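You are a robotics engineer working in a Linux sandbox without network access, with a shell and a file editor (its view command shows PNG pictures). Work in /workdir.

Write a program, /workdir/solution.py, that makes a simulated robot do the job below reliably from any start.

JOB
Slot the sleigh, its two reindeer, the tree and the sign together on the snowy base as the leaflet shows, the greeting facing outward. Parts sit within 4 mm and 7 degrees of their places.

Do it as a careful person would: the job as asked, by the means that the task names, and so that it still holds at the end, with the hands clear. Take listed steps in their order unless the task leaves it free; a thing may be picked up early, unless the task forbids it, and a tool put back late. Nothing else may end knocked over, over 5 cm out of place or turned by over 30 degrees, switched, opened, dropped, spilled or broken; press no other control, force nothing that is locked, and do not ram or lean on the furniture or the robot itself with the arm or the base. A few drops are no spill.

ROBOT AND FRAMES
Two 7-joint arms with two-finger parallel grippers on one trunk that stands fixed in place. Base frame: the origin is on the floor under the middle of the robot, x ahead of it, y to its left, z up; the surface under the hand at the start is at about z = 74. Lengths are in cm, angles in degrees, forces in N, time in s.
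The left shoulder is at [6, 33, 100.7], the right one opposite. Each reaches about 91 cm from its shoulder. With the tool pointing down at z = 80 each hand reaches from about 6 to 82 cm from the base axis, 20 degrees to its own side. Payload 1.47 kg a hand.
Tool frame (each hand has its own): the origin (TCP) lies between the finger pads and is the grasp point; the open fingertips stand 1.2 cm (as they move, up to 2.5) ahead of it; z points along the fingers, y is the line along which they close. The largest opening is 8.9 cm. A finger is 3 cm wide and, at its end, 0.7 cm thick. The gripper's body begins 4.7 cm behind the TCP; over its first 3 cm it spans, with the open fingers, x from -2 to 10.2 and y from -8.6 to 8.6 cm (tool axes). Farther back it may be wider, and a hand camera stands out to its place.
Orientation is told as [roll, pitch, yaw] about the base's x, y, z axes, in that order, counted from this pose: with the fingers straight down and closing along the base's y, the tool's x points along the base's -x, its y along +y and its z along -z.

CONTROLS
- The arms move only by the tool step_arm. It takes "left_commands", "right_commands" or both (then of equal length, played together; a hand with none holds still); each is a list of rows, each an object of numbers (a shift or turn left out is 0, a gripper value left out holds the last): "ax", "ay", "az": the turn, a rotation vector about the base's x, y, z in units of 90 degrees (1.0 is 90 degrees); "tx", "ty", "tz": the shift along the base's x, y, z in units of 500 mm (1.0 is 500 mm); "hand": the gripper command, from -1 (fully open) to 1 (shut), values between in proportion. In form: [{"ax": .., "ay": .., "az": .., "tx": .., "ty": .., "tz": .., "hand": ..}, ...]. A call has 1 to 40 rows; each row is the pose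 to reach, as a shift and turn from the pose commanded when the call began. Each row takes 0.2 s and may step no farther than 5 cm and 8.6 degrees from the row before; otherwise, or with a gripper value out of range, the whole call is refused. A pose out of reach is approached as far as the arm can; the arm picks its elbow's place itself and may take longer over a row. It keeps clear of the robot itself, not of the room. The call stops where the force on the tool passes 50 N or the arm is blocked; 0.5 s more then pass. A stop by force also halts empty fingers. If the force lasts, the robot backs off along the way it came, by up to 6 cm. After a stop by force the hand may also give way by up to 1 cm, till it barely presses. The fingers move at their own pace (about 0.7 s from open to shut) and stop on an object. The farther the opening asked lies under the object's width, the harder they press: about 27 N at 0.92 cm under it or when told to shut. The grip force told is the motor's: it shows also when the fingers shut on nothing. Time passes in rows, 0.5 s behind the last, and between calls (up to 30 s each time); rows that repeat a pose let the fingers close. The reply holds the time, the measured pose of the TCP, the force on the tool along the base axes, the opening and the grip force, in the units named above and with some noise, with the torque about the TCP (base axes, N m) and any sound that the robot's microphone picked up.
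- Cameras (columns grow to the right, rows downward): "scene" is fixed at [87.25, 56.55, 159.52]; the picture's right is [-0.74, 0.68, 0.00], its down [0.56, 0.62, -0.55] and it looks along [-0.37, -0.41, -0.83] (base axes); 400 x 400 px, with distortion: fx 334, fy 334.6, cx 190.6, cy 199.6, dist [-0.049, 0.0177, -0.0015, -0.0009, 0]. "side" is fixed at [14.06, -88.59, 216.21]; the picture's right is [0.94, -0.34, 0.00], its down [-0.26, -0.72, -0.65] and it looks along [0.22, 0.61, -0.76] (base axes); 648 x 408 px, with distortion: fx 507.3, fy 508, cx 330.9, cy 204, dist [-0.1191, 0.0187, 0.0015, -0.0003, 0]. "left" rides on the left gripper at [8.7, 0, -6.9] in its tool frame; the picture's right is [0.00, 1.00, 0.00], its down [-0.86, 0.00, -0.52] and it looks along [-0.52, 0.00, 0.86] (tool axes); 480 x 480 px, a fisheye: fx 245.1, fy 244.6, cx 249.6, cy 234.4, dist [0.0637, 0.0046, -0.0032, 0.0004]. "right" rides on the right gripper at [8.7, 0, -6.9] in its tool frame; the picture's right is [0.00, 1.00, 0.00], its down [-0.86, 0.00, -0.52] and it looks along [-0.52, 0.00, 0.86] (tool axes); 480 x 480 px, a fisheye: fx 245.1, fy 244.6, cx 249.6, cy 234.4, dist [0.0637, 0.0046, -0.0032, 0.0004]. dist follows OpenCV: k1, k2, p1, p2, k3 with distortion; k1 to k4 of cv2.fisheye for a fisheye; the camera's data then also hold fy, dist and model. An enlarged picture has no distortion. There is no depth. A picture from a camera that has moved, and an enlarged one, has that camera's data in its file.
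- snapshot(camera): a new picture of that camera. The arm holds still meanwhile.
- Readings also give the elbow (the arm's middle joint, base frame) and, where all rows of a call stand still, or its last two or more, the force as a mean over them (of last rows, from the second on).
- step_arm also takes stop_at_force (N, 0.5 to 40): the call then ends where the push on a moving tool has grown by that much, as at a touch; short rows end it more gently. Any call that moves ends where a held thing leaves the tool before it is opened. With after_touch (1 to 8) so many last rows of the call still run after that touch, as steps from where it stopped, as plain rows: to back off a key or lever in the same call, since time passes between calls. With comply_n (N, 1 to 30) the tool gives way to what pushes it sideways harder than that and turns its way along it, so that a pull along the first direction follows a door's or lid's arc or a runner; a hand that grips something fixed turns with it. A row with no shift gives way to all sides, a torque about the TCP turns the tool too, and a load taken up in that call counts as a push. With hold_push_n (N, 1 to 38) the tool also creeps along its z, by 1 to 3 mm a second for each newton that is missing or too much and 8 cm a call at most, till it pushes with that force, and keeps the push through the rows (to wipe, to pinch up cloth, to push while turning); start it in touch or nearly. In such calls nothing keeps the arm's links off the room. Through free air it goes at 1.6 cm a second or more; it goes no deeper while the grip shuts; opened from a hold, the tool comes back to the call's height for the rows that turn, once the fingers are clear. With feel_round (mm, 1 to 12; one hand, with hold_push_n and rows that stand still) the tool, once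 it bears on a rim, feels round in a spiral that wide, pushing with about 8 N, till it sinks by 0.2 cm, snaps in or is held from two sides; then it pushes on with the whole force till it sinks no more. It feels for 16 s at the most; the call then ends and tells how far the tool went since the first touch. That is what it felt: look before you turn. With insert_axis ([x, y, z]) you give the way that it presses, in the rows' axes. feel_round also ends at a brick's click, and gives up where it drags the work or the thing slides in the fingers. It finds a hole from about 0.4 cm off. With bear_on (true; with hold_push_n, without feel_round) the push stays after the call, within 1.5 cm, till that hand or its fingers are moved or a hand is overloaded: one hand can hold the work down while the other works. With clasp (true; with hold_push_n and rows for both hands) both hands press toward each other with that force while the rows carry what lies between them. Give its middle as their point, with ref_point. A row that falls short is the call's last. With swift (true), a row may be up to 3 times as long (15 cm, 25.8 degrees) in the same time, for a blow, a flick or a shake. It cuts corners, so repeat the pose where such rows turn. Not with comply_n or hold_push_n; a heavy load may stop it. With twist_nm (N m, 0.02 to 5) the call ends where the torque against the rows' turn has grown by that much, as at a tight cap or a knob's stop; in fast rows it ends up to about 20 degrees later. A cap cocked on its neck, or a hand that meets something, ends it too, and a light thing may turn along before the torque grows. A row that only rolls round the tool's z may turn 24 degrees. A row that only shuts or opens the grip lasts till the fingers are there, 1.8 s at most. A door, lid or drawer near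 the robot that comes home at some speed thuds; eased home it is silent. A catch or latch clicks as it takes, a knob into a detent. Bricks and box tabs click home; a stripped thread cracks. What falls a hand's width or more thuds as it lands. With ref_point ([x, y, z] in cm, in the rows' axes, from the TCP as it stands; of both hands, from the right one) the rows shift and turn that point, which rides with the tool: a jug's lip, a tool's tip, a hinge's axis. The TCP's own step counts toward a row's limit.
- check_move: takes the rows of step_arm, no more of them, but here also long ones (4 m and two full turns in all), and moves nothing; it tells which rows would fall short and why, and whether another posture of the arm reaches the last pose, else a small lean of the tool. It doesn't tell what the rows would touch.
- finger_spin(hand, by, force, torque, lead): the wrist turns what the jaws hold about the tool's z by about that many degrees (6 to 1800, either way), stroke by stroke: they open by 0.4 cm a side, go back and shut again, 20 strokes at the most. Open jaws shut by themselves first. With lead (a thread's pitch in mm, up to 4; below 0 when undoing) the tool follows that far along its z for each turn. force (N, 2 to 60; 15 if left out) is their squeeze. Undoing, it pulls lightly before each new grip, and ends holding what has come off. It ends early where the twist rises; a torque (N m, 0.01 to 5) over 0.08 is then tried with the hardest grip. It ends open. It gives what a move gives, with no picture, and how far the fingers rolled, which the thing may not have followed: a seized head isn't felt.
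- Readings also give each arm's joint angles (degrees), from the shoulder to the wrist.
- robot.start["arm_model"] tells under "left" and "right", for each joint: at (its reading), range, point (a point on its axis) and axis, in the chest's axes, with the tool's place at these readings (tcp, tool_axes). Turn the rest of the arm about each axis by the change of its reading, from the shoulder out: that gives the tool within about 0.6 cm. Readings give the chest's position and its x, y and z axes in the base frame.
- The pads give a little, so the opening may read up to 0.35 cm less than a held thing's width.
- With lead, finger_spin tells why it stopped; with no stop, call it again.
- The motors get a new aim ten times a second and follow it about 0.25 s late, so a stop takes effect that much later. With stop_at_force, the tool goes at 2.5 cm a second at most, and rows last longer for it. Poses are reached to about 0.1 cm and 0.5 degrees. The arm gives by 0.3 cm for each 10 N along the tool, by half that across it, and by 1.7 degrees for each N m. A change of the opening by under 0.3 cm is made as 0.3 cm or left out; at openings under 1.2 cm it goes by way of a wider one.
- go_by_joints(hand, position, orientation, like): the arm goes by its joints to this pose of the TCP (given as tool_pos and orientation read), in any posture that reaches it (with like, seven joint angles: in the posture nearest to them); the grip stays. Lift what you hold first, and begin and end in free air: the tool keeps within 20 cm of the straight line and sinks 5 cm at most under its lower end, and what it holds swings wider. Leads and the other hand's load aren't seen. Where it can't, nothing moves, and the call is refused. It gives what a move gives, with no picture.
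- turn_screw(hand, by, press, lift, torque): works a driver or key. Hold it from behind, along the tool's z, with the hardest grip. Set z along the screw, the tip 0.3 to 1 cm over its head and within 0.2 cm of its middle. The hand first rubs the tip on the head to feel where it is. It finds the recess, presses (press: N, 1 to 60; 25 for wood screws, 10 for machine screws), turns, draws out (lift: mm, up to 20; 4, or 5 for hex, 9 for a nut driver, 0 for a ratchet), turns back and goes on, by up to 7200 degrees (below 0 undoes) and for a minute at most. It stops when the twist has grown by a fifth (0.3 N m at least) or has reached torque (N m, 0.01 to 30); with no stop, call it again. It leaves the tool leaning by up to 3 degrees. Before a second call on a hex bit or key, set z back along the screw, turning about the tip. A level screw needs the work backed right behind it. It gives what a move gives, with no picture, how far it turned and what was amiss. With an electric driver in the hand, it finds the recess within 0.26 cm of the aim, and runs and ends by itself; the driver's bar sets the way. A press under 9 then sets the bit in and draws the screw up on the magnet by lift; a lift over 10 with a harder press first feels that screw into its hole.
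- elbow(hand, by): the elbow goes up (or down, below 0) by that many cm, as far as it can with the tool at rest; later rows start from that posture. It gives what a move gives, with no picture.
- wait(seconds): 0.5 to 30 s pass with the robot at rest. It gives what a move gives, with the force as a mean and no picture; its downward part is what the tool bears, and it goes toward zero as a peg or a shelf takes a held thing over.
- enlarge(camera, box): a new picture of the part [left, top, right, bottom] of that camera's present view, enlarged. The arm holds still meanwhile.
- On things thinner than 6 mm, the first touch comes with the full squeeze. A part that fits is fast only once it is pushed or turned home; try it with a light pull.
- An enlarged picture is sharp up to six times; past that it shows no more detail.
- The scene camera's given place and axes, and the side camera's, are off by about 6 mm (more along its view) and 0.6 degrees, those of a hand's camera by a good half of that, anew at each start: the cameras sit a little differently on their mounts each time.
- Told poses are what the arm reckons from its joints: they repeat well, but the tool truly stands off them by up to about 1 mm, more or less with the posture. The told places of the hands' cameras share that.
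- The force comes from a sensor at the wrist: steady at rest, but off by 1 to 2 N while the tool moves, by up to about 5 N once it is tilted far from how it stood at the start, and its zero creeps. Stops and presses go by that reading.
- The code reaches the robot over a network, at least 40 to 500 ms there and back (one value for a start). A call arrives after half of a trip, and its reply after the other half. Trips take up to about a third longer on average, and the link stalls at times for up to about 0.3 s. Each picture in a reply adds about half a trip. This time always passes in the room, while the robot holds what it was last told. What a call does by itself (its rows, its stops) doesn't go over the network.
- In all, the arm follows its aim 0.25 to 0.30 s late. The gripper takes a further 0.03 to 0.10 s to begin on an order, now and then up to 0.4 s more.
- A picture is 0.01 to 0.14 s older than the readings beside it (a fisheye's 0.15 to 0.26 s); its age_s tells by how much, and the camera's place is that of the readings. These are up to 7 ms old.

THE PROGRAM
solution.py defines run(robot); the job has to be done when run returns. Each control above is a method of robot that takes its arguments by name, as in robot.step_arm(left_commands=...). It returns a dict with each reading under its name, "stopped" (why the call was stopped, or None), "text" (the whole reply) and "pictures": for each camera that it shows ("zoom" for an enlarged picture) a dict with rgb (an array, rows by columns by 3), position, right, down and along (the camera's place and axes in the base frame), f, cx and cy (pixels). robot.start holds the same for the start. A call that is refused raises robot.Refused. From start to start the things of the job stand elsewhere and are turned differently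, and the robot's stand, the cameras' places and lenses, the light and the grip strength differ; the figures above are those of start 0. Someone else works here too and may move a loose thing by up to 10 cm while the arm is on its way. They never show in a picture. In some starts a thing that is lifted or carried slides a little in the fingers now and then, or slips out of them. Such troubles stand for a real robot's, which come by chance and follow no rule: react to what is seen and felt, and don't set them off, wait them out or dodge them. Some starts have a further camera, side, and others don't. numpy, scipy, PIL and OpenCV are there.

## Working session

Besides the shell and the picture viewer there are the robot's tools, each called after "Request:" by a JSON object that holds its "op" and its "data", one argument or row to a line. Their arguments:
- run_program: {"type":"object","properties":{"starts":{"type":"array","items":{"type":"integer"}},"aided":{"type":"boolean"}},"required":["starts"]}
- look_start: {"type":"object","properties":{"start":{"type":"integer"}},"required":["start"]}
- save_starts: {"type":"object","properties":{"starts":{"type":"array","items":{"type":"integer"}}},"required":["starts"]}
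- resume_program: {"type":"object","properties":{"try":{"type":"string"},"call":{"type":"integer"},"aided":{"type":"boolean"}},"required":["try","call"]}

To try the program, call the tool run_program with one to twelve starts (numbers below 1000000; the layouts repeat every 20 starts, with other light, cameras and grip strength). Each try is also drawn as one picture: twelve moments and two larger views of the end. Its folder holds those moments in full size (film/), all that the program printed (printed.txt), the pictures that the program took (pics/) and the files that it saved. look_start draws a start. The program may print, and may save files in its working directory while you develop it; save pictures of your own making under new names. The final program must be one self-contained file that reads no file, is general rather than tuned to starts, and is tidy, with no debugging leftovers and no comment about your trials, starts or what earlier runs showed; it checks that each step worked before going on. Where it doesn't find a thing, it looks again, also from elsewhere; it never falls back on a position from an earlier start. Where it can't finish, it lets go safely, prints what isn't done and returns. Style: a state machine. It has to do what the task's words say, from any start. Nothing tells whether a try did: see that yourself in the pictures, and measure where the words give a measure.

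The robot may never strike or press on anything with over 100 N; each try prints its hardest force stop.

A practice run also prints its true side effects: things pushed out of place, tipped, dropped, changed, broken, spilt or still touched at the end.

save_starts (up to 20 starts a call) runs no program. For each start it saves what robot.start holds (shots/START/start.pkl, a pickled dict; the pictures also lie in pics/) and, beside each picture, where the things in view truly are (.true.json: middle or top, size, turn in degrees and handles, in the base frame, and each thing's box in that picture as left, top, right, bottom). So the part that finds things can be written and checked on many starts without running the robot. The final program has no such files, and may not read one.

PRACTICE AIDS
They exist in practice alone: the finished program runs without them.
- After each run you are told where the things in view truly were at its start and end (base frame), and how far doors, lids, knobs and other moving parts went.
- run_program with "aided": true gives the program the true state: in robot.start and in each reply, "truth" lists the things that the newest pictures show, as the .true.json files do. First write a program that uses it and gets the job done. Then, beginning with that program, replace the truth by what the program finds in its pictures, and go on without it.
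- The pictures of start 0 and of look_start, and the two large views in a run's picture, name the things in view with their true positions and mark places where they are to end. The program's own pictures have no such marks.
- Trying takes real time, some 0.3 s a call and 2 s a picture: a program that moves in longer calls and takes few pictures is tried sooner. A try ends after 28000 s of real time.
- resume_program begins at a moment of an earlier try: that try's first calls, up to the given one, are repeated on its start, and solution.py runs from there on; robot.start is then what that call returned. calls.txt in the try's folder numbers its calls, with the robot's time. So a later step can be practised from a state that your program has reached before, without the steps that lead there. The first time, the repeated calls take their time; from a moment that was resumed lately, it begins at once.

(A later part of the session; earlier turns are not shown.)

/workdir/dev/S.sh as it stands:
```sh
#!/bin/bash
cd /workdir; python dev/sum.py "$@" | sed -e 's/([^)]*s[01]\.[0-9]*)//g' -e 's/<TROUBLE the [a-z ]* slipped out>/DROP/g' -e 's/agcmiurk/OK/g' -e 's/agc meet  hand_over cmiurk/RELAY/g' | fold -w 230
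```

Request:
{"op": "run_program", "data": {
  "starts": [411,413,414,415,416,417,418,419,428,432,441,446]
}}

```text
start 411: the program ran to its end; ended at 1431 s after 612 calls; force stops 0; side effects: none; picture: runs/036_start411/film.png
truly, at the start (base frame, cm): snowy base middle [58.5, 8.1, 74.8], turned 27.0 degrees; sleigh wall middle [73.7, 37.8, 80.5], turned -84.0 degrees; seat bearer middle [55.7, 41.2, 76.5], turned -84.0 degrees; sleigh wall middle [78.1, 38.2, 80.5], turned -84.0 degrees; seat bearer middle [56.7, 31.2, 76.5], turned -84.0 degrees; sleigh backrest middle [64.5, 42.0, 78.1], turned -84.0 degrees; sleigh dashboard middle [65.5, 32.1, 77.3], turned -84.0 degrees; sleigh seat middle [58.6, -26.4, 76.3], turned -88.0 degrees; short tree half middle [68.9, 42.5, 79.6], turned -84.0 degrees; tall tree half middle [69.8, 32.5, 80.3], turned -84.0 degrees; tree star middle [61.3, 29.9, 77.2], turned -84.0 degrees; greeting sign middle [60.2, 40.6, 76.8], turned -84.0 degrees; reindeer body middle [74.4, -22.2, 77.9], turned -88.0 degrees; reindeer leg piece middle [65.5, -19.2, 78.2], turned -88.0 degrees; reindeer leg piece middle [65.7, -26.2, 78.2], turned -88.0 degrees; antler piece middle [70.0, -23.0, 77.6], turned -88.0 degrees
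truly, at the end (base frame, cm): snowy base middle [47.5, -1.8, 74.8], turned 31.0 degrees; sleigh wall middle [44.5, -0.6, 79.9], turned 31.0 degrees; seat bearer middle [43.8, -4.0, 78.9], turned -59.0 degrees; sleigh wall middle [47.1, -4.9, 79.9], turned 31.0 degrees; seat bearer middle [47.2, -2.0, 78.9], turned -59.0 degrees; sleigh backrest middle [41.2, -5.6, 82.1], turned -59.0 degrees; sleigh dashboard middle [49.6, -0.5, 80.6], turned -59.0 degrees; sleigh seat middle [45.4, -3.0, 79.8], turned 31.0 degrees; short tree half middle [33.8, -8.3, 79.0], turned -149.0 degrees; tall tree half middle [33.8, -8.3, 80.6], turned -59.0 degrees; tree star middle [33.8, -8.3, 85.3], turned -149.0 degrees; greeting sign middle [48.6, -7.8, 76.2], turned 31.0 degrees; reindeer body middle [60.5, 2.4, 81.1], turned 31.0 degrees; reindeer leg piece middle [58.2, 1.1, 77.6], turned -59.0 degrees; reindeer leg piece middle [61.0, 2.8, 77.6], turned -59.0 degrees; antler piece middle [62.5, 3.6, 84.3], turned -59.0 degrees
All parts are in place.

start 413: the program ran to its end; ended at 944 s after 450 calls; force stops 0; side effects: none; picture: runs/036_start413/film.png
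truly, at the start (base frame, cm): snowy base middle [59.1, 16.1, 74.8], turned -180.0 degrees; sleigh wall middle [70.2, 38.3, 80.5], turned -122.0 degrees; seat bearer middle [58.1, 52.2, 76.5], turned -122.0 degrees; sleigh wall middle [73.9, 36.0, 80.5], turned -122.0 degrees; seat bearer middle [52.8, 43.7, 76.5], turned -122.0 degrees; sleigh backrest middle [65.6, 47.4, 78.1], turned -122.0 degrees; sleigh dashboard middle [60.2, 39.0, 77.3], turned -122.0 degrees; sleigh seat middle [50.0, -14.0, 76.3], turned -56.0 degrees; short tree half middle [69.3, 45.1, 79.6], turned -122.0 degrees; tall tree half middle [63.9, 36.6, 80.3], turned -122.0 degrees; tree star middle [55.5, 39.9, 77.2], turned -122.0 degrees; greeting sign middle [61.3, 49.0, 76.8], turned -122.0 degrees; reindeer body middle [61.2, -2.2, 77.9], turned -56.0 degrees; reindeer leg piece middle [52.0, -4.3, 78.2], turned -56.0 degrees; reindeer leg piece middle [55.9, -10.1, 78.2], turned -56.0 degrees; antler piece middle [57.9, -5.2, 77.6], turned -56.0 degrees
truly, at the end (base frame, cm): snowy base middle [52.2, 17.7, 74.8], turned 175.0 degrees; sleigh wall middle [54.0, 15.0, 79.9], turned 175.0 degrees; seat bearer middle [56.6, 17.3, 78.9], turned -96.0 degrees; sleigh wall middle [54.5, 20.0, 79.9], turned 175.0 degrees; seat bearer middle [52.6, 17.7, 78.9], turned -95.0 degrees; sleigh backrest middle [59.6, 17.0, 82.1], turned -95.0 degrees; sleigh dashboard middle [49.8, 18.0, 80.6], turned -95.0 degrees; sleigh seat middle [54.6, 17.5, 79.8], turned -5.0 degrees; short tree half middle [67.2, 14.9, 79.0], turned 175.0 degrees; tall tree half middle [67.2, 14.9, 80.6], turned -95.0 degrees; tree star middle [67.2, 14.9, 85.3], turned 175.0 degrees; greeting sign middle [54.9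, 23.2, 76.2], turned 174.0 degrees; reindeer body middle [39.3, 21.9, 81.1], turned 175.0 degrees; reindeer leg piece middle [41.8, 21.7, 77.6], turned -95.0 degrees; reindeer leg piece middle [38.6, 22.0, 77.6], turned -95.0 degrees; antler piece middle [36.9, 22.2, 84.3], turned -95.0 degrees
All parts are in place.

start 414: the program ran to its end; ended at 977 s after 487 calls; force stops 0; side effects: none; picture: runs/036_start414/film.png
truly, at the start (base frame, cm): snowy base middle [55.4, -6.2, 74.8], turned 147.0 degrees; sleigh wall middle [63.7, 27.3, 80.5], turned -90.0 degrees; seat bearer middle [46.0, 32.4, 76.5], turned -90.0 degrees; sleigh wall middle [68.1, 27.3, 80.5], turned -90.0 degrees; seat bearer middle [46.1, 22.4, 76.5], turned -90.0 degrees; sleigh backrest middle [54.8, 32.4, 78.1], turned -90.0 degrees; sleigh dashboard middle [54.9, 22.4, 77.3], turned -90.0 degrees; sleigh seat middle [56.2, -39.5, 76.3], turned -89.0 degrees; short tree half middle [59.2, 32.5, 79.6], turned -90.0 degrees; tall tree half middle [59.3, 22.5, 80.3], turned -90.0 degrees; tree star middle [50.5, 20.6, 77.2], turned -90.0 degrees; greeting sign middle [50.4, 31.4, 76.8], turned -90.0 degrees; reindeer body middle [72.0, -35.4, 77.9], turned -89.0 degrees; reindeer leg piece middle [63.1, -32.3, 78.2], turned -89.0 degrees; reindeer leg piece middle [63.3, -39.3, 78.2], turned -89.0 degrees; antler piece middle [67.6, -36.2, 77.6], turned -89.0 degrees
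truly, at the end (base frame, cm): snowy base middle [47.4, 1.0, 74.8], turned 142.0 degrees; sleigh wall middle [47.5, -2.2, 79.9], turned 143.0 degrees; seat bearer middle [50.9, -1.7, 78.9], turned -127.0 degrees; sleigh wall middle [50.5, 1.7, 79.9], turned 143.0 degrees; seat bearer middle [47.7, 0.8, 78.9], turned -127.0 degrees; sleigh backrest middle [53.2, -3.5, 82.1], turned -128.0 degrees; sleigh dashboard middle [45.5, 2.4, 80.6], turned -128.0 degrees; sleigh seat middle [49.3, -0.4, 79.8], turned -37.0 degrees; short tree half middle [58.6, -9.4, 79.0], turned 143.0 degrees; tall tree half middle [58.6, -9.4, 80.6], turned -127.0 degrees; tree star middle [58.6, -9.4, 85.3], turned -37.0 degrees; greeting sign middle [52.6, 4.2, 76.2], turned 143.0 degrees; reindeer body middle [38.7, 11.4, 81.1], turned 142.0 degrees; reindeer leg piece middle [40.7, 9.9, 77.6], turned -127.0 degrees; reindeer leg piece middle [38.2, 11.8, 77.6], turned 53.0 degrees; antler piece middle [36.8, 12.9, 84.3], turned 53.0 degrees
All parts are in place.

start 415: the program ran to its end; ended at 1127 s after 472 calls; force stops 0; side effects: none; picture: runs/036_start415/film.png
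truly, at the start (base frame, cm): snowy base middle [52.4, -8.0, 74.8], turned 0.0 degrees; sleigh wall middle [65.2, 30.4, 80.5], turned -87.0 degrees; seat bearer middle [47.4, 34.8, 76.5], turned -87.0 degrees; sleigh wall middle [69.6, 30.6, 80.5], turned -87.0 degrees; seat bearer middle [47.9, 24.8, 76.5], turned -87.0 degrees; sleigh backrest middle [56.2, 35.2, 78.1], turned -87.0 degrees; sleigh dashboard middle [56.6, 25.2, 77.3], turned -87.0 degrees; sleigh seat middle [47.6, -34.7, 76.3], turned -93.0 degrees; short tree half middle [60.6, 35.4, 79.6], turned -87.0 degrees; tall tree half middle [61.0, 25.4, 80.3], turned -87.0 degrees; tree star middle [52.3, 23.2, 77.2], turned -87.0 degrees; greeting sign middle [51.9, 34.0, 76.8], turned -87.0 degrees; reindeer body middle [63.7, -32.0, 77.9], turned -93.0 degrees; reindeer leg piece middle [55.1, -28.1, 78.2], turned -93.0 degrees; reindeer leg piece middle [54.7, -35.1, 78.2], turned -93.0 degrees; antler piece middle [59.3, -32.4, 77.6], turned -93.0 degrees
truly, at the end (base frame, cm): snowy base middle [52.3, -7.7, 74.8], turned 0.0 degrees; sleigh wall middle [50.2, -5.1, 79.9], turned 0.0 degrees; seat bearer middle [47.9, -7.7, 78.9], turned -90.0 degrees; sleigh wall middle [50.3, -10.1, 79.9], turned 0.0 degrees; seat bearer middle [51.9, -7.7, 78.9], turned -90.0 degrees; sleigh backrest middle [44.9, -7.7, 82.1], turned -90.0 degrees; sleigh dashboard middle [54.7, -7.6, 80.6], turned -90.0 degrees; sleigh seat middle [49.9, -7.6, 79.8], turned 0.0 degrees; short tree half middle [37.1, -6.2, 79.0], turned 180.0 degrees; tall tree half middle [37.1, -6.2, 80.6], turned -90.0 degrees; tree star middle [37.1, -6.2, 85.3], turned 180.0 degrees; greeting sign middle [50.1, -13.3, 76.2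], turned 0.0 degrees; reindeer body middle [65.5, -10.7, 81.1], turned 0.0 degrees; reindeer leg piece middle [63.0, -10.7, 77.6], turned -90.0 degrees; reindeer leg piece middle [66.2, -10.7, 77.6], turned -90.0 degrees; antler piece middle [67.9, -10.7, 84.3], turned -90.0 degrees
All parts are in place.

start 416: the program ran to its end; ended at 870 s after 447 calls; force stops 0; side effects: none; picture: runs/036_start416/film.png
truly, at the start (base frame, cm): snowy base middle [52.4, 13.5, 74.8], turned -18.0 degrees; sleigh wall middle [61.7, 46.8, 80.5], turned -84.0 degrees; seat bearer middle [43.6, 50.1, 76.5], turned -84.0 degrees; sleigh wall middle [66.1, 47.3, 80.5], turned -84.0 degrees; seat bearer middle [44.7, 40.1, 76.5], turned -84.0 degrees; sleigh backrest middle [52.4, 51.0, 78.1], turned -84.0 degrees; sleigh dashboard middle [53.5, 41.1, 77.3], turned -84.0 degrees; sleigh seat middle [54.2, -20.0, 76.3], turned -78.0 degrees; short tree half middle [56.8, 51.5, 79.6], turned -84.0 degrees; tall tree half middle [57.8, 41.5, 80.3], turned -84.0 degrees; tree star middle [49.3, 38.8, 77.2], turned -84.0 degrees; greeting sign middle [48.1, 49.5, 76.8], turned -84.0 degrees; reindeer body middle [68.9, -13.0, 77.9], turned -78.0 degrees; reindeer leg piece middle [59.6, -11.6, 78.2], turned -78.0 degrees; reindeer leg piece middle [61.1, -18.5, 78.2], turned -78.0 degrees; antler piece middle [64.8, -14.6, 77.6], turned -78.0 degrees
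truly, at the end (base frame, cm): snowy base middle [46.9, 12.4, 74.8], turned -38.0 degrees; sleigh wall middle [46.8, 15.6, 79.9], turned -38.0 degrees; seat bearer middle [43.4, 15.1, 78.9], turned -128.0 degrees; sleigh wall middle [43.8, 11.7, 79.9], turned -38.0 degrees; seat bearer middle [46.6, 12.7, 78.9], turned -128.0 degrees; sleigh backrest middle [41.0, 17.0, 82.1], turned -128.0 degrees; sleigh dashboard middle [48.8, 11.0, 80.6], turned -128.0 degrees; sleigh seat middle [45.0, 13.9, 79.8], turned -37.0 degrees; short tree half middle [35.7, 22.9, 79.0], turned -38.0 degrees; tall tree half middle [35.7, 22.9, 80.6], turned -128.0 degrees; tree star middle [35.7, 22.9, 85.3], turned -37.0 degrees; greeting sign middle [41.6, 9.3, 76.2], turned -37.0 degrees; reindeer body middle [55.6, 2.0, 81.1], turned -37.0 degrees; reindeer leg piece middle [53.5, 3.5, 77.6], turned -128.0 degrees; reindeer leg piece middle [56.0, 1.6, 77.6], turned -128.0 degrees; antler piece middle [57.4, 0.5, 84.3], turned -127.0 degrees
All parts are in place.

start 417: the program ran to its end; ended at 1456 s after 576 calls; force stops 0; side effects: none; picture: runs/036_start417/film.png
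truly, at the start (base frame, cm): snowy base middle [58.7, 1.6, 74.8], turned -9.0 degrees; sleigh wall middle [66.4, 31.0, 80.5], turned -64.0 degrees; seat bearer middle [48.3, 27.8, 76.5], turned -64.0 degrees; sleigh wall middle [70.3, 33.0, 80.5], turned -64.0 degrees; seat bearer middle [52.8, 18.9, 76.5], turned -64.0 degrees; sleigh backrest middle [56.2, 31.8, 78.1], turned -64.0 degrees; sleigh dashboard middle [60.7, 22.8, 77.3], turned -64.0 degrees; sleigh seat middle [50.0, -24.8, 76.3], turned -97.0 degrees; short tree half middle [60.1, 33.7, 79.6], turned -64.0 degrees; tall tree half middle [64.6, 24.8, 80.3], turned -64.0 degrees; tree star middle [57.5, 19.2, 77.2], turned -64.0 degrees; greeting sign middle [52.7, 28.9, 76.8], turned -64.0 degrees; reindeer body middle [66.2, -23.2, 77.9], turned -97.0 degrees; reindeer leg piece middle [57.9, -18.7, 78.2], turned -97.0 degrees; reindeer leg piece middle [57.1, -25.7, 78.2], turned -97.0 degrees; antler piece middle [61.8, -23.3, 77.6], turned -97.0 degrees
truly, at the end (base frame, cm): snowy base middle [50.1, -2.8, 74.8], turned -8.0 degrees; sleigh wall middle [48.5, 0.0, 79.9], turned -8.0 degrees; seat bearer middle [45.8, -2.2, 78.9], turned -98.0 degrees; sleigh wall middle [47.8, -5.0, 79.9], turned -8.0 degrees; seat bearer middle [49.8, -2.8, 78.9], turned -98.0 degrees; sleigh backrest middle [42.9, -1.8, 82.1], turned -98.0 degrees; sleigh dashboard middle [52.6, -3.1, 80.6], turned -98.0 degrees; sleigh seat middle [47.8, -2.5, 79.8], turned -7.0 degrees; short tree half middle [35.3, 0.7, 79.0], turned 172.0 degrees; tall tree half middle [35.3, 0.7, 80.6], turned -98.0 degrees; tree star middle [35.3, 0.8, 85.3], turned -8.0 degrees; greeting sign middle [47.2, -8.1, 76.2], turned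 -8.0 degrees; reindeer body middle [62.9, -7.7, 81.1], turned -8.0 degrees; reindeer leg piece middle [60.3, -7.3, 77.6], turned -98.0 degrees; reindeer leg piece middle [63.5, -7.7, 77.6], turned -98.0 degrees; antler piece middle [65.2, -8.0, 84.3], turned -98.0 degrees
Trouble: the dashboard slipped out
Trouble: the body slipped out
Trouble: the antlers slipped out
Trouble: the star slipped out
Trouble: the sign slipped out
All parts are in place.

start 418: the program ran to its end; ended at 907 s after 418 calls; force stops 0; side effects: none; picture: runs/036_start418/film.png
truly, at the start (base frame, cm): snowy base middle [47.2, 11.9, 74.8], turned -127.0 degrees; sleigh wall middle [69.0, 45.4, 80.5], turned -91.0 degrees; seat bearer middle [51.5, 50.9, 76.5], turned -91.0 degrees; sleigh wall middle [73.4, 45.3, 80.5], turned -91.0 degrees; seat bearer middle [51.3, 40.9, 76.5], turned -91.0 degrees; sleigh backrest middle [60.3, 50.7, 78.1], turned -91.0 degrees; sleigh dashboard middle [60.1, 40.7, 77.3], turned -91.0 degrees; sleigh seat middle [51.7, -22.5, 76.3], turned -84.0 degrees; short tree half middle [64.7, 50.6, 79.6], turned -91.0 degrees; tall tree half middle [64.5, 40.6, 80.3], turned -91.0 degrees; tree star middle [55.6, 39.0, 77.2], turned -91.0 degrees; greeting sign middle [55.9, 49.8, 76.8], turned -91.0 degrees; reindeer body middle [67.0, -17.1, 77.9], turned -84.0 degrees; reindeer leg piece middle [57.9, -14.7, 78.2], turned -84.0 degrees; reindeer leg piece middle [58.7, -21.7, 78.2], turned -84.0 degrees; antler piece middle [62.8, -18.2, 77.6], turned -84.0 degrees
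truly, at the end (base frame, cm): snowy base middle [47.2, 11.9, 74.8], turned -127.0 degrees; sleigh wall middle [50.5, 12.1, 79.9], turned -127.0 degrees; seat bearer middle [49.9, 15.5, 78.9], turned 143.0 degrees; sleigh wall middle [46.5, 15.1, 79.9], turned -127.0 degrees; seat bearer middle [47.5, 12.3, 78.9], turned 143.0 degrees; sleigh backrest middle [51.7, 17.9, 82.1], turned 143.0 degrees; sleigh dashboard middle [45.8, 10.0, 80.6], turned 144.0 degrees; sleigh seat middle [48.7, 13.9, 79.8], turned -126.0 degrees; short tree half middle [57.4, 23.3, 79.0], turned -127.0 degrees; tall tree half middle [57.4, 23.3, 80.6], turned -36.0 degrees; tree star middle [57.4, 23.3, 85.3], turned -127.0 degrees; greeting sign middle [44.0, 17.1, 76.2], turned -127.0 degrees; reindeer body middle [36.9, 3.1, 81.1], turned -127.0 degrees; reindeer leg piece middle [38.4, 5.1, 77.6], turned -37.0 degrees; reindeer leg piece middle [36.5, 2.6, 77.6], turned -37.0 degrees; antler piece middle [35.5, 1.2, 84.3], turned -37.0 degrees
All parts are in place.

start 419: the program ran to its end; ended at 939 s after 451 calls; force stops 0; side effects: none; picture: runs/036_start419/film.png
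truly, at the start (base frame, cm): snowy base middle [51.3, -3.8, 74.8], turned -1.0 degrees; sleigh wall middle [60.9, 24.2, 80.5], turned -115.0 degrees; seat bearer middle [47.2, 36.4, 76.5], turned -115.0 degrees; sleigh wall middle [64.9, 22.4, 80.5], turned -115.0 degrees; seat bearer middle [42.9, 27.3, 76.5], turned -115.0 degrees; sleigh backrest middle [55.2, 32.6, 78.1], turned -115.0 degrees; sleigh dashboard middle [50.9, 23.6, 77.3], turned -115.0 degrees; sleigh seat middle [44.6, -39.1, 76.3], turned -70.0 degrees; short tree half middle [59.1, 30.8, 79.6], turned -115.0 degrees; tall tree half middle [54.9, 21.7, 80.3], turned -115.0 degrees; tree star middle [46.2, 23.8, 77.2], turned -115.0 degrees; greeting sign middle [50.7, 33.6, 76.8], turned -115.0 degrees; reindeer body middle [58.2, -30.1, 77.9], turned -70.0 degrees; reindeer leg piece middle [48.8, -30.0, 78.2], turned -70.0 degrees; reindeer leg piece middle [51.3, -36.6, 78.2], turned -70.0 degrees; antler piece middle [54.3, -32.2, 77.6], turned -70.0 degrees
truly, at the end (base frame, cm): snowy base middle [49.7, -5.0, 74.8], turned 0.0 degrees; sleigh wall middle [47.8, -2.4, 79.9], turned 0.0 degrees; seat bearer middle [45.4, -4.9, 78.9], turned -91.0 degrees; sleigh wall middle [47.7, -7.4, 79.9], turned 0.0 degrees; seat bearer middle [49.3, -5.0, 78.9], turned -91.0 degrees; sleigh backrest middle [42.4, -4.9, 82.1], turned -91.0 degrees; sleigh dashboard middle [52.2, -5.0, 80.6], turned -91.0 degrees; sleigh seat middle [47.3, -4.9, 79.8], turned 0.0 degrees; short tree half middle [34.6, -3.5, 79.0], turned 180.0 degrees; tall tree half middle [34.6, -3.5, 80.6], turned -90.0 degrees; tree star middle [34.6, -3.5, 85.3], turned 180.0 degrees; greeting sign middle [47.5, -10.6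, 76.2], turned 0.0 degrees; reindeer body middle [63.0, -8.0, 81.1], turned 0.0 degrees; reindeer leg piece middle [60.4, -8.0, 77.6], turned -90.0 degrees; reindeer leg piece middle [63.6, -8.0, 77.6], turned -90.0 degrees; antler piece middle [65.4, -8.1, 84.3], turned -90.0 degrees
All parts are in place.

start 428: the program ran to its end; ended at 857 s after 437 calls; force stops 0; side effects: none; picture: runs/036_start428/film.png
truly, at the start (base frame, cm): snowy base middle [52.2, -3.1, 74.8], turned 163.0 degrees; sleigh wall middle [71.8, 30.9, 80.5], turned -93.0 degrees; seat bearer middle [54.5, 36.8, 76.5], turned -93.0 degrees; sleigh wall middle [76.2, 30.7, 80.5], turned -93.0 degrees; seat bearer middle [54.1, 26.8, 76.5], turned -93.0 degrees; sleigh backrest middle [63.3, 36.4, 78.1], turned -93.0 degrees; sleigh dashboard middle [62.8, 26.4, 77.3], turned -93.0 degrees; sleigh seat middle [42.3, -35.8, 76.3], turned -85.0 degrees; short tree half middle [67.7, 36.2, 79.6], turned -93.0 degrees; tall tree half middle [67.2, 26.2, 80.3], turned -93.0 degrees; tree star middle [58.4, 24.8, 77.2], turned -93.0 degrees; greeting sign middle [58.8, 35.6, 76.8], turned -93.0 degrees; reindeer body middle [57.8, -30.7, 77.9], turned -85.0 degrees; reindeer leg piece middle [48.7, -28.2, 78.2], turned -85.0 degrees; reindeer leg piece middle [49.4, -35.1, 78.2], turned -85.0 degrees; antler piece middle [53.5, -31.7, 77.6], turned -85.0 degrees
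truly, at the end (base frame, cm): snowy base middle [47.1, -0.4, 74.8], turned 162.0 degrees; sleigh wall middle [28.8, 20.7, 74.1], turned 89.0 degrees; seat bearer middle [54.5, 36.8, 76.5], turned -92.0 degrees; sleigh wall middle [49.7, 1.4, 79.9], turned 162.0 degrees; seat bearer middle [54.0, 26.8, 76.5], turned -93.0 degrees; sleigh backrest middle [63.3, 36.4, 78.1], turned -93.0 degrees; sleigh dashboard middle [62.8, 26.4, 77.3], turned -93.0 degrees; sleigh seat middle [42.3, -35.8, 76.3], turned -85.0 degrees; short tree half middle [61.1, -6.3, 79.0], turned 162.0 degrees; tall tree half middle [61.1, -6.3, 80.6], turned -108.0 degrees; tree star middle [61.1, -6.4, 85.3], turned 162.0 degrees; greeting sign middle [50.9, 4.4, 76.2], turned 162.0 degrees; reindeer body middle [35.4, 6.5, 81.0], turned 162.0 degrees; reindeer leg piece middle [37.8, 5.8, 77.6], turned -108.0 degrees; reindeer leg piece middle [34.8, 6.8, 77.6], turned -108.0 degrees; antler piece middle [33.1, 7.2, 84.3], turned -108.0 degrees
Not done: wall, bearer, bearer, seat, backrest, dashboard

start 432: the program ran to its end; ended at 1449 s after 539 calls; force stops 0; side effects: none; picture: runs/036_start432/film.png
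truly, at the start (base frame, cm): snowy base middle [61.0, 14.2, 74.8], turned 96.0 degrees; sleigh wall middle [66.0, 48.5, 80.5], turned -80.0 degrees; seat bearer middle [47.8, 50.5, 76.5], turned -80.0 degrees; sleigh wall middle [70.3, 49.3, 80.5], turned -80.0 degrees; seat bearer middle [49.5, 40.6, 76.5], turned -80.0 degrees; sleigh backrest middle [56.4, 52.1, 78.1], turned -80.0 degrees; sleigh dashboard middle [58.2, 42.2, 77.3], turned -80.0 degrees; sleigh seat middle [56.3, -18.5, 76.3], turned -93.0 degrees; short tree half middle [60.8, 52.8, 79.6], turned -80.0 degrees; tall tree half middle [62.5, 43.0, 80.3], turned -80.0 degrees; tree star middle [54.2, 39.7, 77.2], turned -80.0 degrees; greeting sign middle [52.3, 50.3, 76.8], turned -80.0 degrees; reindeer body middle [72.4, -15.6, 77.9], turned -93.0 degrees; reindeer leg piece middle [63.7, -11.9, 78.2], turned -93.0 degrees; reindeer leg piece middle [63.4, -18.9, 78.2], turned -93.0 degrees; antler piece middle [67.9, -16.1, 77.6], turned -93.0 degrees
truly, at the end (base frame, cm): snowy base middle [43.4, 11.3, 74.8], turned 117.0 degrees; sleigh wall middle [42.0, 8.4, 79.9], turned 117.0 degrees; seat bearer middle [45.3, 7.4, 78.9], turned -153.0 degrees; sleigh wall middle [46.5, 10.7, 79.9], turned 117.0 degrees; seat bearer middle [43.5, 11.0, 78.9], turned -153.0 degrees; sleigh backrest middle [46.7, 4.7, 82.1], turned -153.0 degrees; sleigh dashboard middle [42.3, 13.5, 80.6], turned -153.0 degrees; sleigh seat middle [44.4, 9.2, 79.8], turned -64.0 degrees; short tree half middle [49.0, -2.9, 79.0], turned -63.0 degrees; tall tree half middle [49.0, -2.9, 80.6], turned -153.0 degrees; tree star middle [49.0, -2.8, 85.3], turned -63.0 degrees; greeting sign middle [49.4, 11.9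, 76.2], turned 117.0 degrees; reindeer body middle [40.1, 24.5, 81.1], turned 117.0 degrees; reindeer leg piece middle [41.2, 22.2, 77.6], turned 27.0 degrees; reindeer leg piece middle [39.8, 25.1, 77.6], turned 27.0 degrees; antler piece middle [39.0, 26.7, 84.3], turned 27.0 degrees
Trouble: the leg slipped out
All parts are in place.

start 441: the program ran to its end; ended at 1223 s after 520 calls; force stops 0; side effects: none; picture: runs/036_start441/film.png
truly, at the start (base frame, cm): snowy base middle [51.8, -11.7, 74.8], turned 22.0 degrees; sleigh wall middle [56.8, 23.0, 80.5], turned -73.0 degrees; seat bearer middle [38.5, 22.8, 76.5], turned -73.0 degrees; sleigh wall middle [61.0, 24.3, 80.5], turned -73.0 degrees; seat bearer middle [41.4, 13.2, 76.5], turned -73.0 degrees; sleigh backrest middle [46.9, 25.4, 78.1], turned -73.0 degrees; sleigh dashboard middle [49.9, 15.8, 77.3], turned -73.0 degrees; sleigh seat middle [55.5, -40.9, 76.3], turned -89.0 degrees; short tree half middle [51.1, 26.7, 79.6], turned -73.0 degrees; tall tree half middle [54.1, 17.1, 80.3], turned -73.0 degrees; tree star middle [46.2, 12.8, 77.2], turned -73.0 degrees; greeting sign middle [43.0, 23.1, 76.8], turned -73.0 degrees; reindeer body middle [71.3, -37.0, 77.9], turned -89.0 degrees; reindeer leg piece middle [62.5, -33.8, 78.2], turned -89.0 degrees; reindeer leg piece middle [62.6, -40.8, 78.2], turned -89.0 degrees; antler piece middle [67.0, -37.7, 77.6], turned -89.0 degrees
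truly, at the end (base frame, cm): snowy base middle [51.7, -11.6, 74.8], turned 22.0 degrees; sleigh wall middle [49.0, -10.0, 79.9], turned 22.0 degrees; seat bearer middle [47.7, -13.2, 78.9], turned -68.0 degrees; sleigh wall middle [50.8, -14.7, 79.9], turned 22.0 degrees; seat bearer middle [51.4, -11.8, 78.9], turned -68.0 degrees; sleigh backrest middle [44.9, -14.3, 82.1], turned -68.0 degrees; sleigh dashboard middle [54.0, -10.8, 80.6], turned -68.0 degrees; sleigh seat middle [49.5, -12.5, 79.8], turned 21.0 degrees; short tree half middle [37.1, -15.9, 79.0], turned -158.0 degrees; tall tree half middle [37.0, -15.9, 80.6], turned -69.0 degrees; tree star middle [37.0, -15.9, 85.3], turned -158.0 degrees; greeting sign middle [51.8, -17.8, 76.2], turned 21.0 degrees; reindeer body middle [65.2, -9.5, 81.1], turned 22.0 degrees; reindeer leg piece middle [62.8, -10.5, 77.6], turned -68.0 degrees; reindeer leg piece middle [65.8, -9.3, 77.6], turned -68.0 degrees; antler piece middle [67.4, -8.7, 84.3], turned -68.0 degrees
All parts are in place.

start 446: the program ran to its end; ended at 1085 s after 498 calls; force stops 0; side effects: none; picture: runs/036_start446/film.png
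truly, at the start (base frame, cm): snowy base middle [65.3, 6.0, 74.8], turned -162.0 degrees; sleigh wall middle [75.8, 44.6, 80.5], turned -78.0 degrees; seat bearer middle [57.5, 46.1, 76.5], turned -78.0 degrees; sleigh wall middle [80.1, 45.5, 80.5], turned -78.0 degrees; seat bearer middle [59.5, 36.3, 76.5], turned -78.0 degrees; sleigh backrest middle [66.1, 47.9, 78.1], turned -78.0 degrees; sleigh dashboard middle [68.2, 38.1, 77.3], turned -78.0 degrees; sleigh seat middle [57.9, -25.8, 76.3], turned -71.0 degrees; short tree half middle [70.4, 48.8, 79.6], turned -78.0 degrees; tall tree half middle [72.5, 39.0, 80.3], turned -78.0 degrees; tree star middle [64.2, 35.4, 77.2], turned -78.0 degrees; greeting sign middle [62.0, 46.0, 76.8], turned -78.0 degrees; reindeer body middle [71.8, -17.2, 77.9], turned -71.0 degrees; reindeer leg piece middle [62.3, -16.8, 78.2], turned -71.0 degrees; reindeer leg piece middle [64.6, -23.5, 78.2], turned -71.0 degrees; antler piece middle [67.8, -19.2, 77.6], turned -71.0 degrees
truly, at the end (base frame, cm): snowy base middle [55.5, 9.5, 74.8], turned -163.0 degrees; sleigh wall middle [58.2, 7.7, 79.9], turned -163.0 degrees; seat bearer middle [59.7, 10.8, 78.9], turned -73.0 degrees; sleigh wall middle [56.7, 12.5, 79.9], turned -163.0 degrees; seat bearer middle [55.9, 9.7, 78.9], turned -73.0 degrees; sleigh backrest middle [62.6, 11.7, 82.1], turned -73.0 degrees; sleigh dashboard middle [53.2, 8.8, 80.6], turned -73.0 degrees; sleigh seat middle [57.8, 10.2, 79.8], turned 17.0 degrees; short tree half middle [70.5, 12.6, 79.0], turned -163.0 degrees; tall tree half middle [70.5, 12.6, 80.6], turned -73.0 degrees; tree star middle [70.5, 12.6, 85.3], turned -163.0 degrees; greeting sign middle [55.9, 15.6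, 76.2], turned -163.0 degrees; reindeer body middle [41.9, 8.6, 81.1], turned -163.0 degrees; reindeer leg piece middle [44.4, 9.3, 77.6], turned -73.0 degrees; reindeer leg piece middle [41.3, 8.4, 77.6], turned -74.0 degrees; antler piece middle [39.6, 7.9, 84.3], turned -74.0 degrees
All parts are in place.
```

```bash
cd /workdir; export PYTHONDONTWRITEBYTECODE=1 OMP_NUM_THREADS=1; dev/S.sh 036_start428 | sed -e 's/\[[a-z ]* [-0-9. ]* s[01]\.[0-9]*\]//g' | cut -c1-3000; grep -c CRASH runs/036_*/log.txt; ls runs/036_start428
```

```text
036_start428  | : stretch  survey  calibrate  calibrate . | wall1: draw_base  | wall0:u lift ccccccccccccccccccc give_up  recover  put_down  | wall1:agcmiuFiurk | leg7:agcmiuFiurk........ | tall 16:agcmiuFiurk. | sign18:agc read m
iurk | : inspect  restore  finish  

runs/036_start411/log.txt:0
runs/036_start413/log.txt:0
runs/036_start414/log.txt:0
runs/036_start415/log.txt:0
runs/036_start416/log.txt:0
runs/036_start417/log.txt:0
runs/036_start418/log.txt:0
runs/036_start419/log.txt:0
runs/036_start428/log.txt:0
runs/036_start432/log.txt:0
runs/036_start441/log.txt:0
runs/036_start446/log.txt:0
calls.txt
film
film.png
log.txt
pics
printed.txt
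solution.py
states.pkl
v001.pkl
v002.pkl
v003.pkl
v004.pkl
v005.pkl
v006.pkl
v007.pkl
v008.pkl
v009.pkl
v010.pkl
v011.pkl
v012.pkl
v013.pkl
v014.pkl
v015.pkl
v016.pkl
v017.pkl
v018.pkl
v019.pkl
v020.pkl
v021.pkl
v022.pkl
v023.pkl
v024.pkl
v025.pkl
v026.pkl
v027.pkl
v028.pkl
v029.pkl
v030.pkl
v031.pkl
v032.pkl
v033.pkl
v034.pkl
v035.pkl
v036.pkl
v037.pkl
v038.pkl
v039.pkl
v040.pkl
v041.pkl
v042.pkl
v043.pkl
v044.pkl
v045.pkl
v046.pkl
v047.pkl
v048.pkl
v049.pkl
v050.pkl
v051.pkl
v052.pkl
v053.pkl
v054.pkl
v055.pkl
v056.pkl
v057.pkl
v058.pkl
v059.pkl
v060.pkl
v061.pkl
v062.pkl
v063.pkl
v064.pkl
v065.pkl
v066.pkl
v067.pkl
v068.pkl
v069.pkl
v070.pkl
v071.pkl
v072.pkl
v073.pkl
v074.pkl
v075.pkl
v076.pkl
v077.pkl
v078.pkl
v079.pkl
v080.pkl
v081.pkl
v082.pkl
v083.pkl
v084.pkl
v085.pkl
v086.pkl
v087.pkl
v088.pkl
v089.pkl
v090.pkl
v091.pkl
v092.pkl
v093.pkl
v094.pkl
v095.pkl
v096.pkl
v097.pkl
v098.pkl
v099.pkl
v100.pkl
v101.pkl
v102.pkl
v103.pkl
v104.pkl
v105.pkl
v106.pkl
v107.pkl
v108.pkl
v109.pkl
v110.pkl
v111.pkl
v112.pkl
v113.pkl
v114.pkl
v115.pkl
v116.pkl
v117.pkl
v118.pkl
v119.pkl
v120.pkl
v121.pkl
v122.pkl
v123.pkl
v124.pkl
v125.pkl
v126.pkl
v127.pkl
v128.pkl
v129.pkl
v130.pkl
v131.pkl
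v132.pkl
v133.pkl
v134.pkl
v135.pkl
v136.pkl
v137.pkl
v138.pkl
v139.pkl
v140.pkl
v141.pkl
v142.pkl
v143.pkl
v144.pkl
v145.pkl
v146.pkl
v147.pkl
v148.pkl
v149.pkl
v150.pkl
v151.pkl
v152.pkl
v153.pkl
v154.pkl
v155.pkl
v156.pkl
v157.pkl
v158.pkl
v159.pkl
v160.pkl
v161.pkl
v162.pkl
v163.pkl
v164.pkl
v165.pkl
v166.pkl
v167.pkl
v168.pkl
v169.pkl
v170.pkl
v171.pkl
v172.pkl
v173.pkl
v174.pkl
v175.pkl
```

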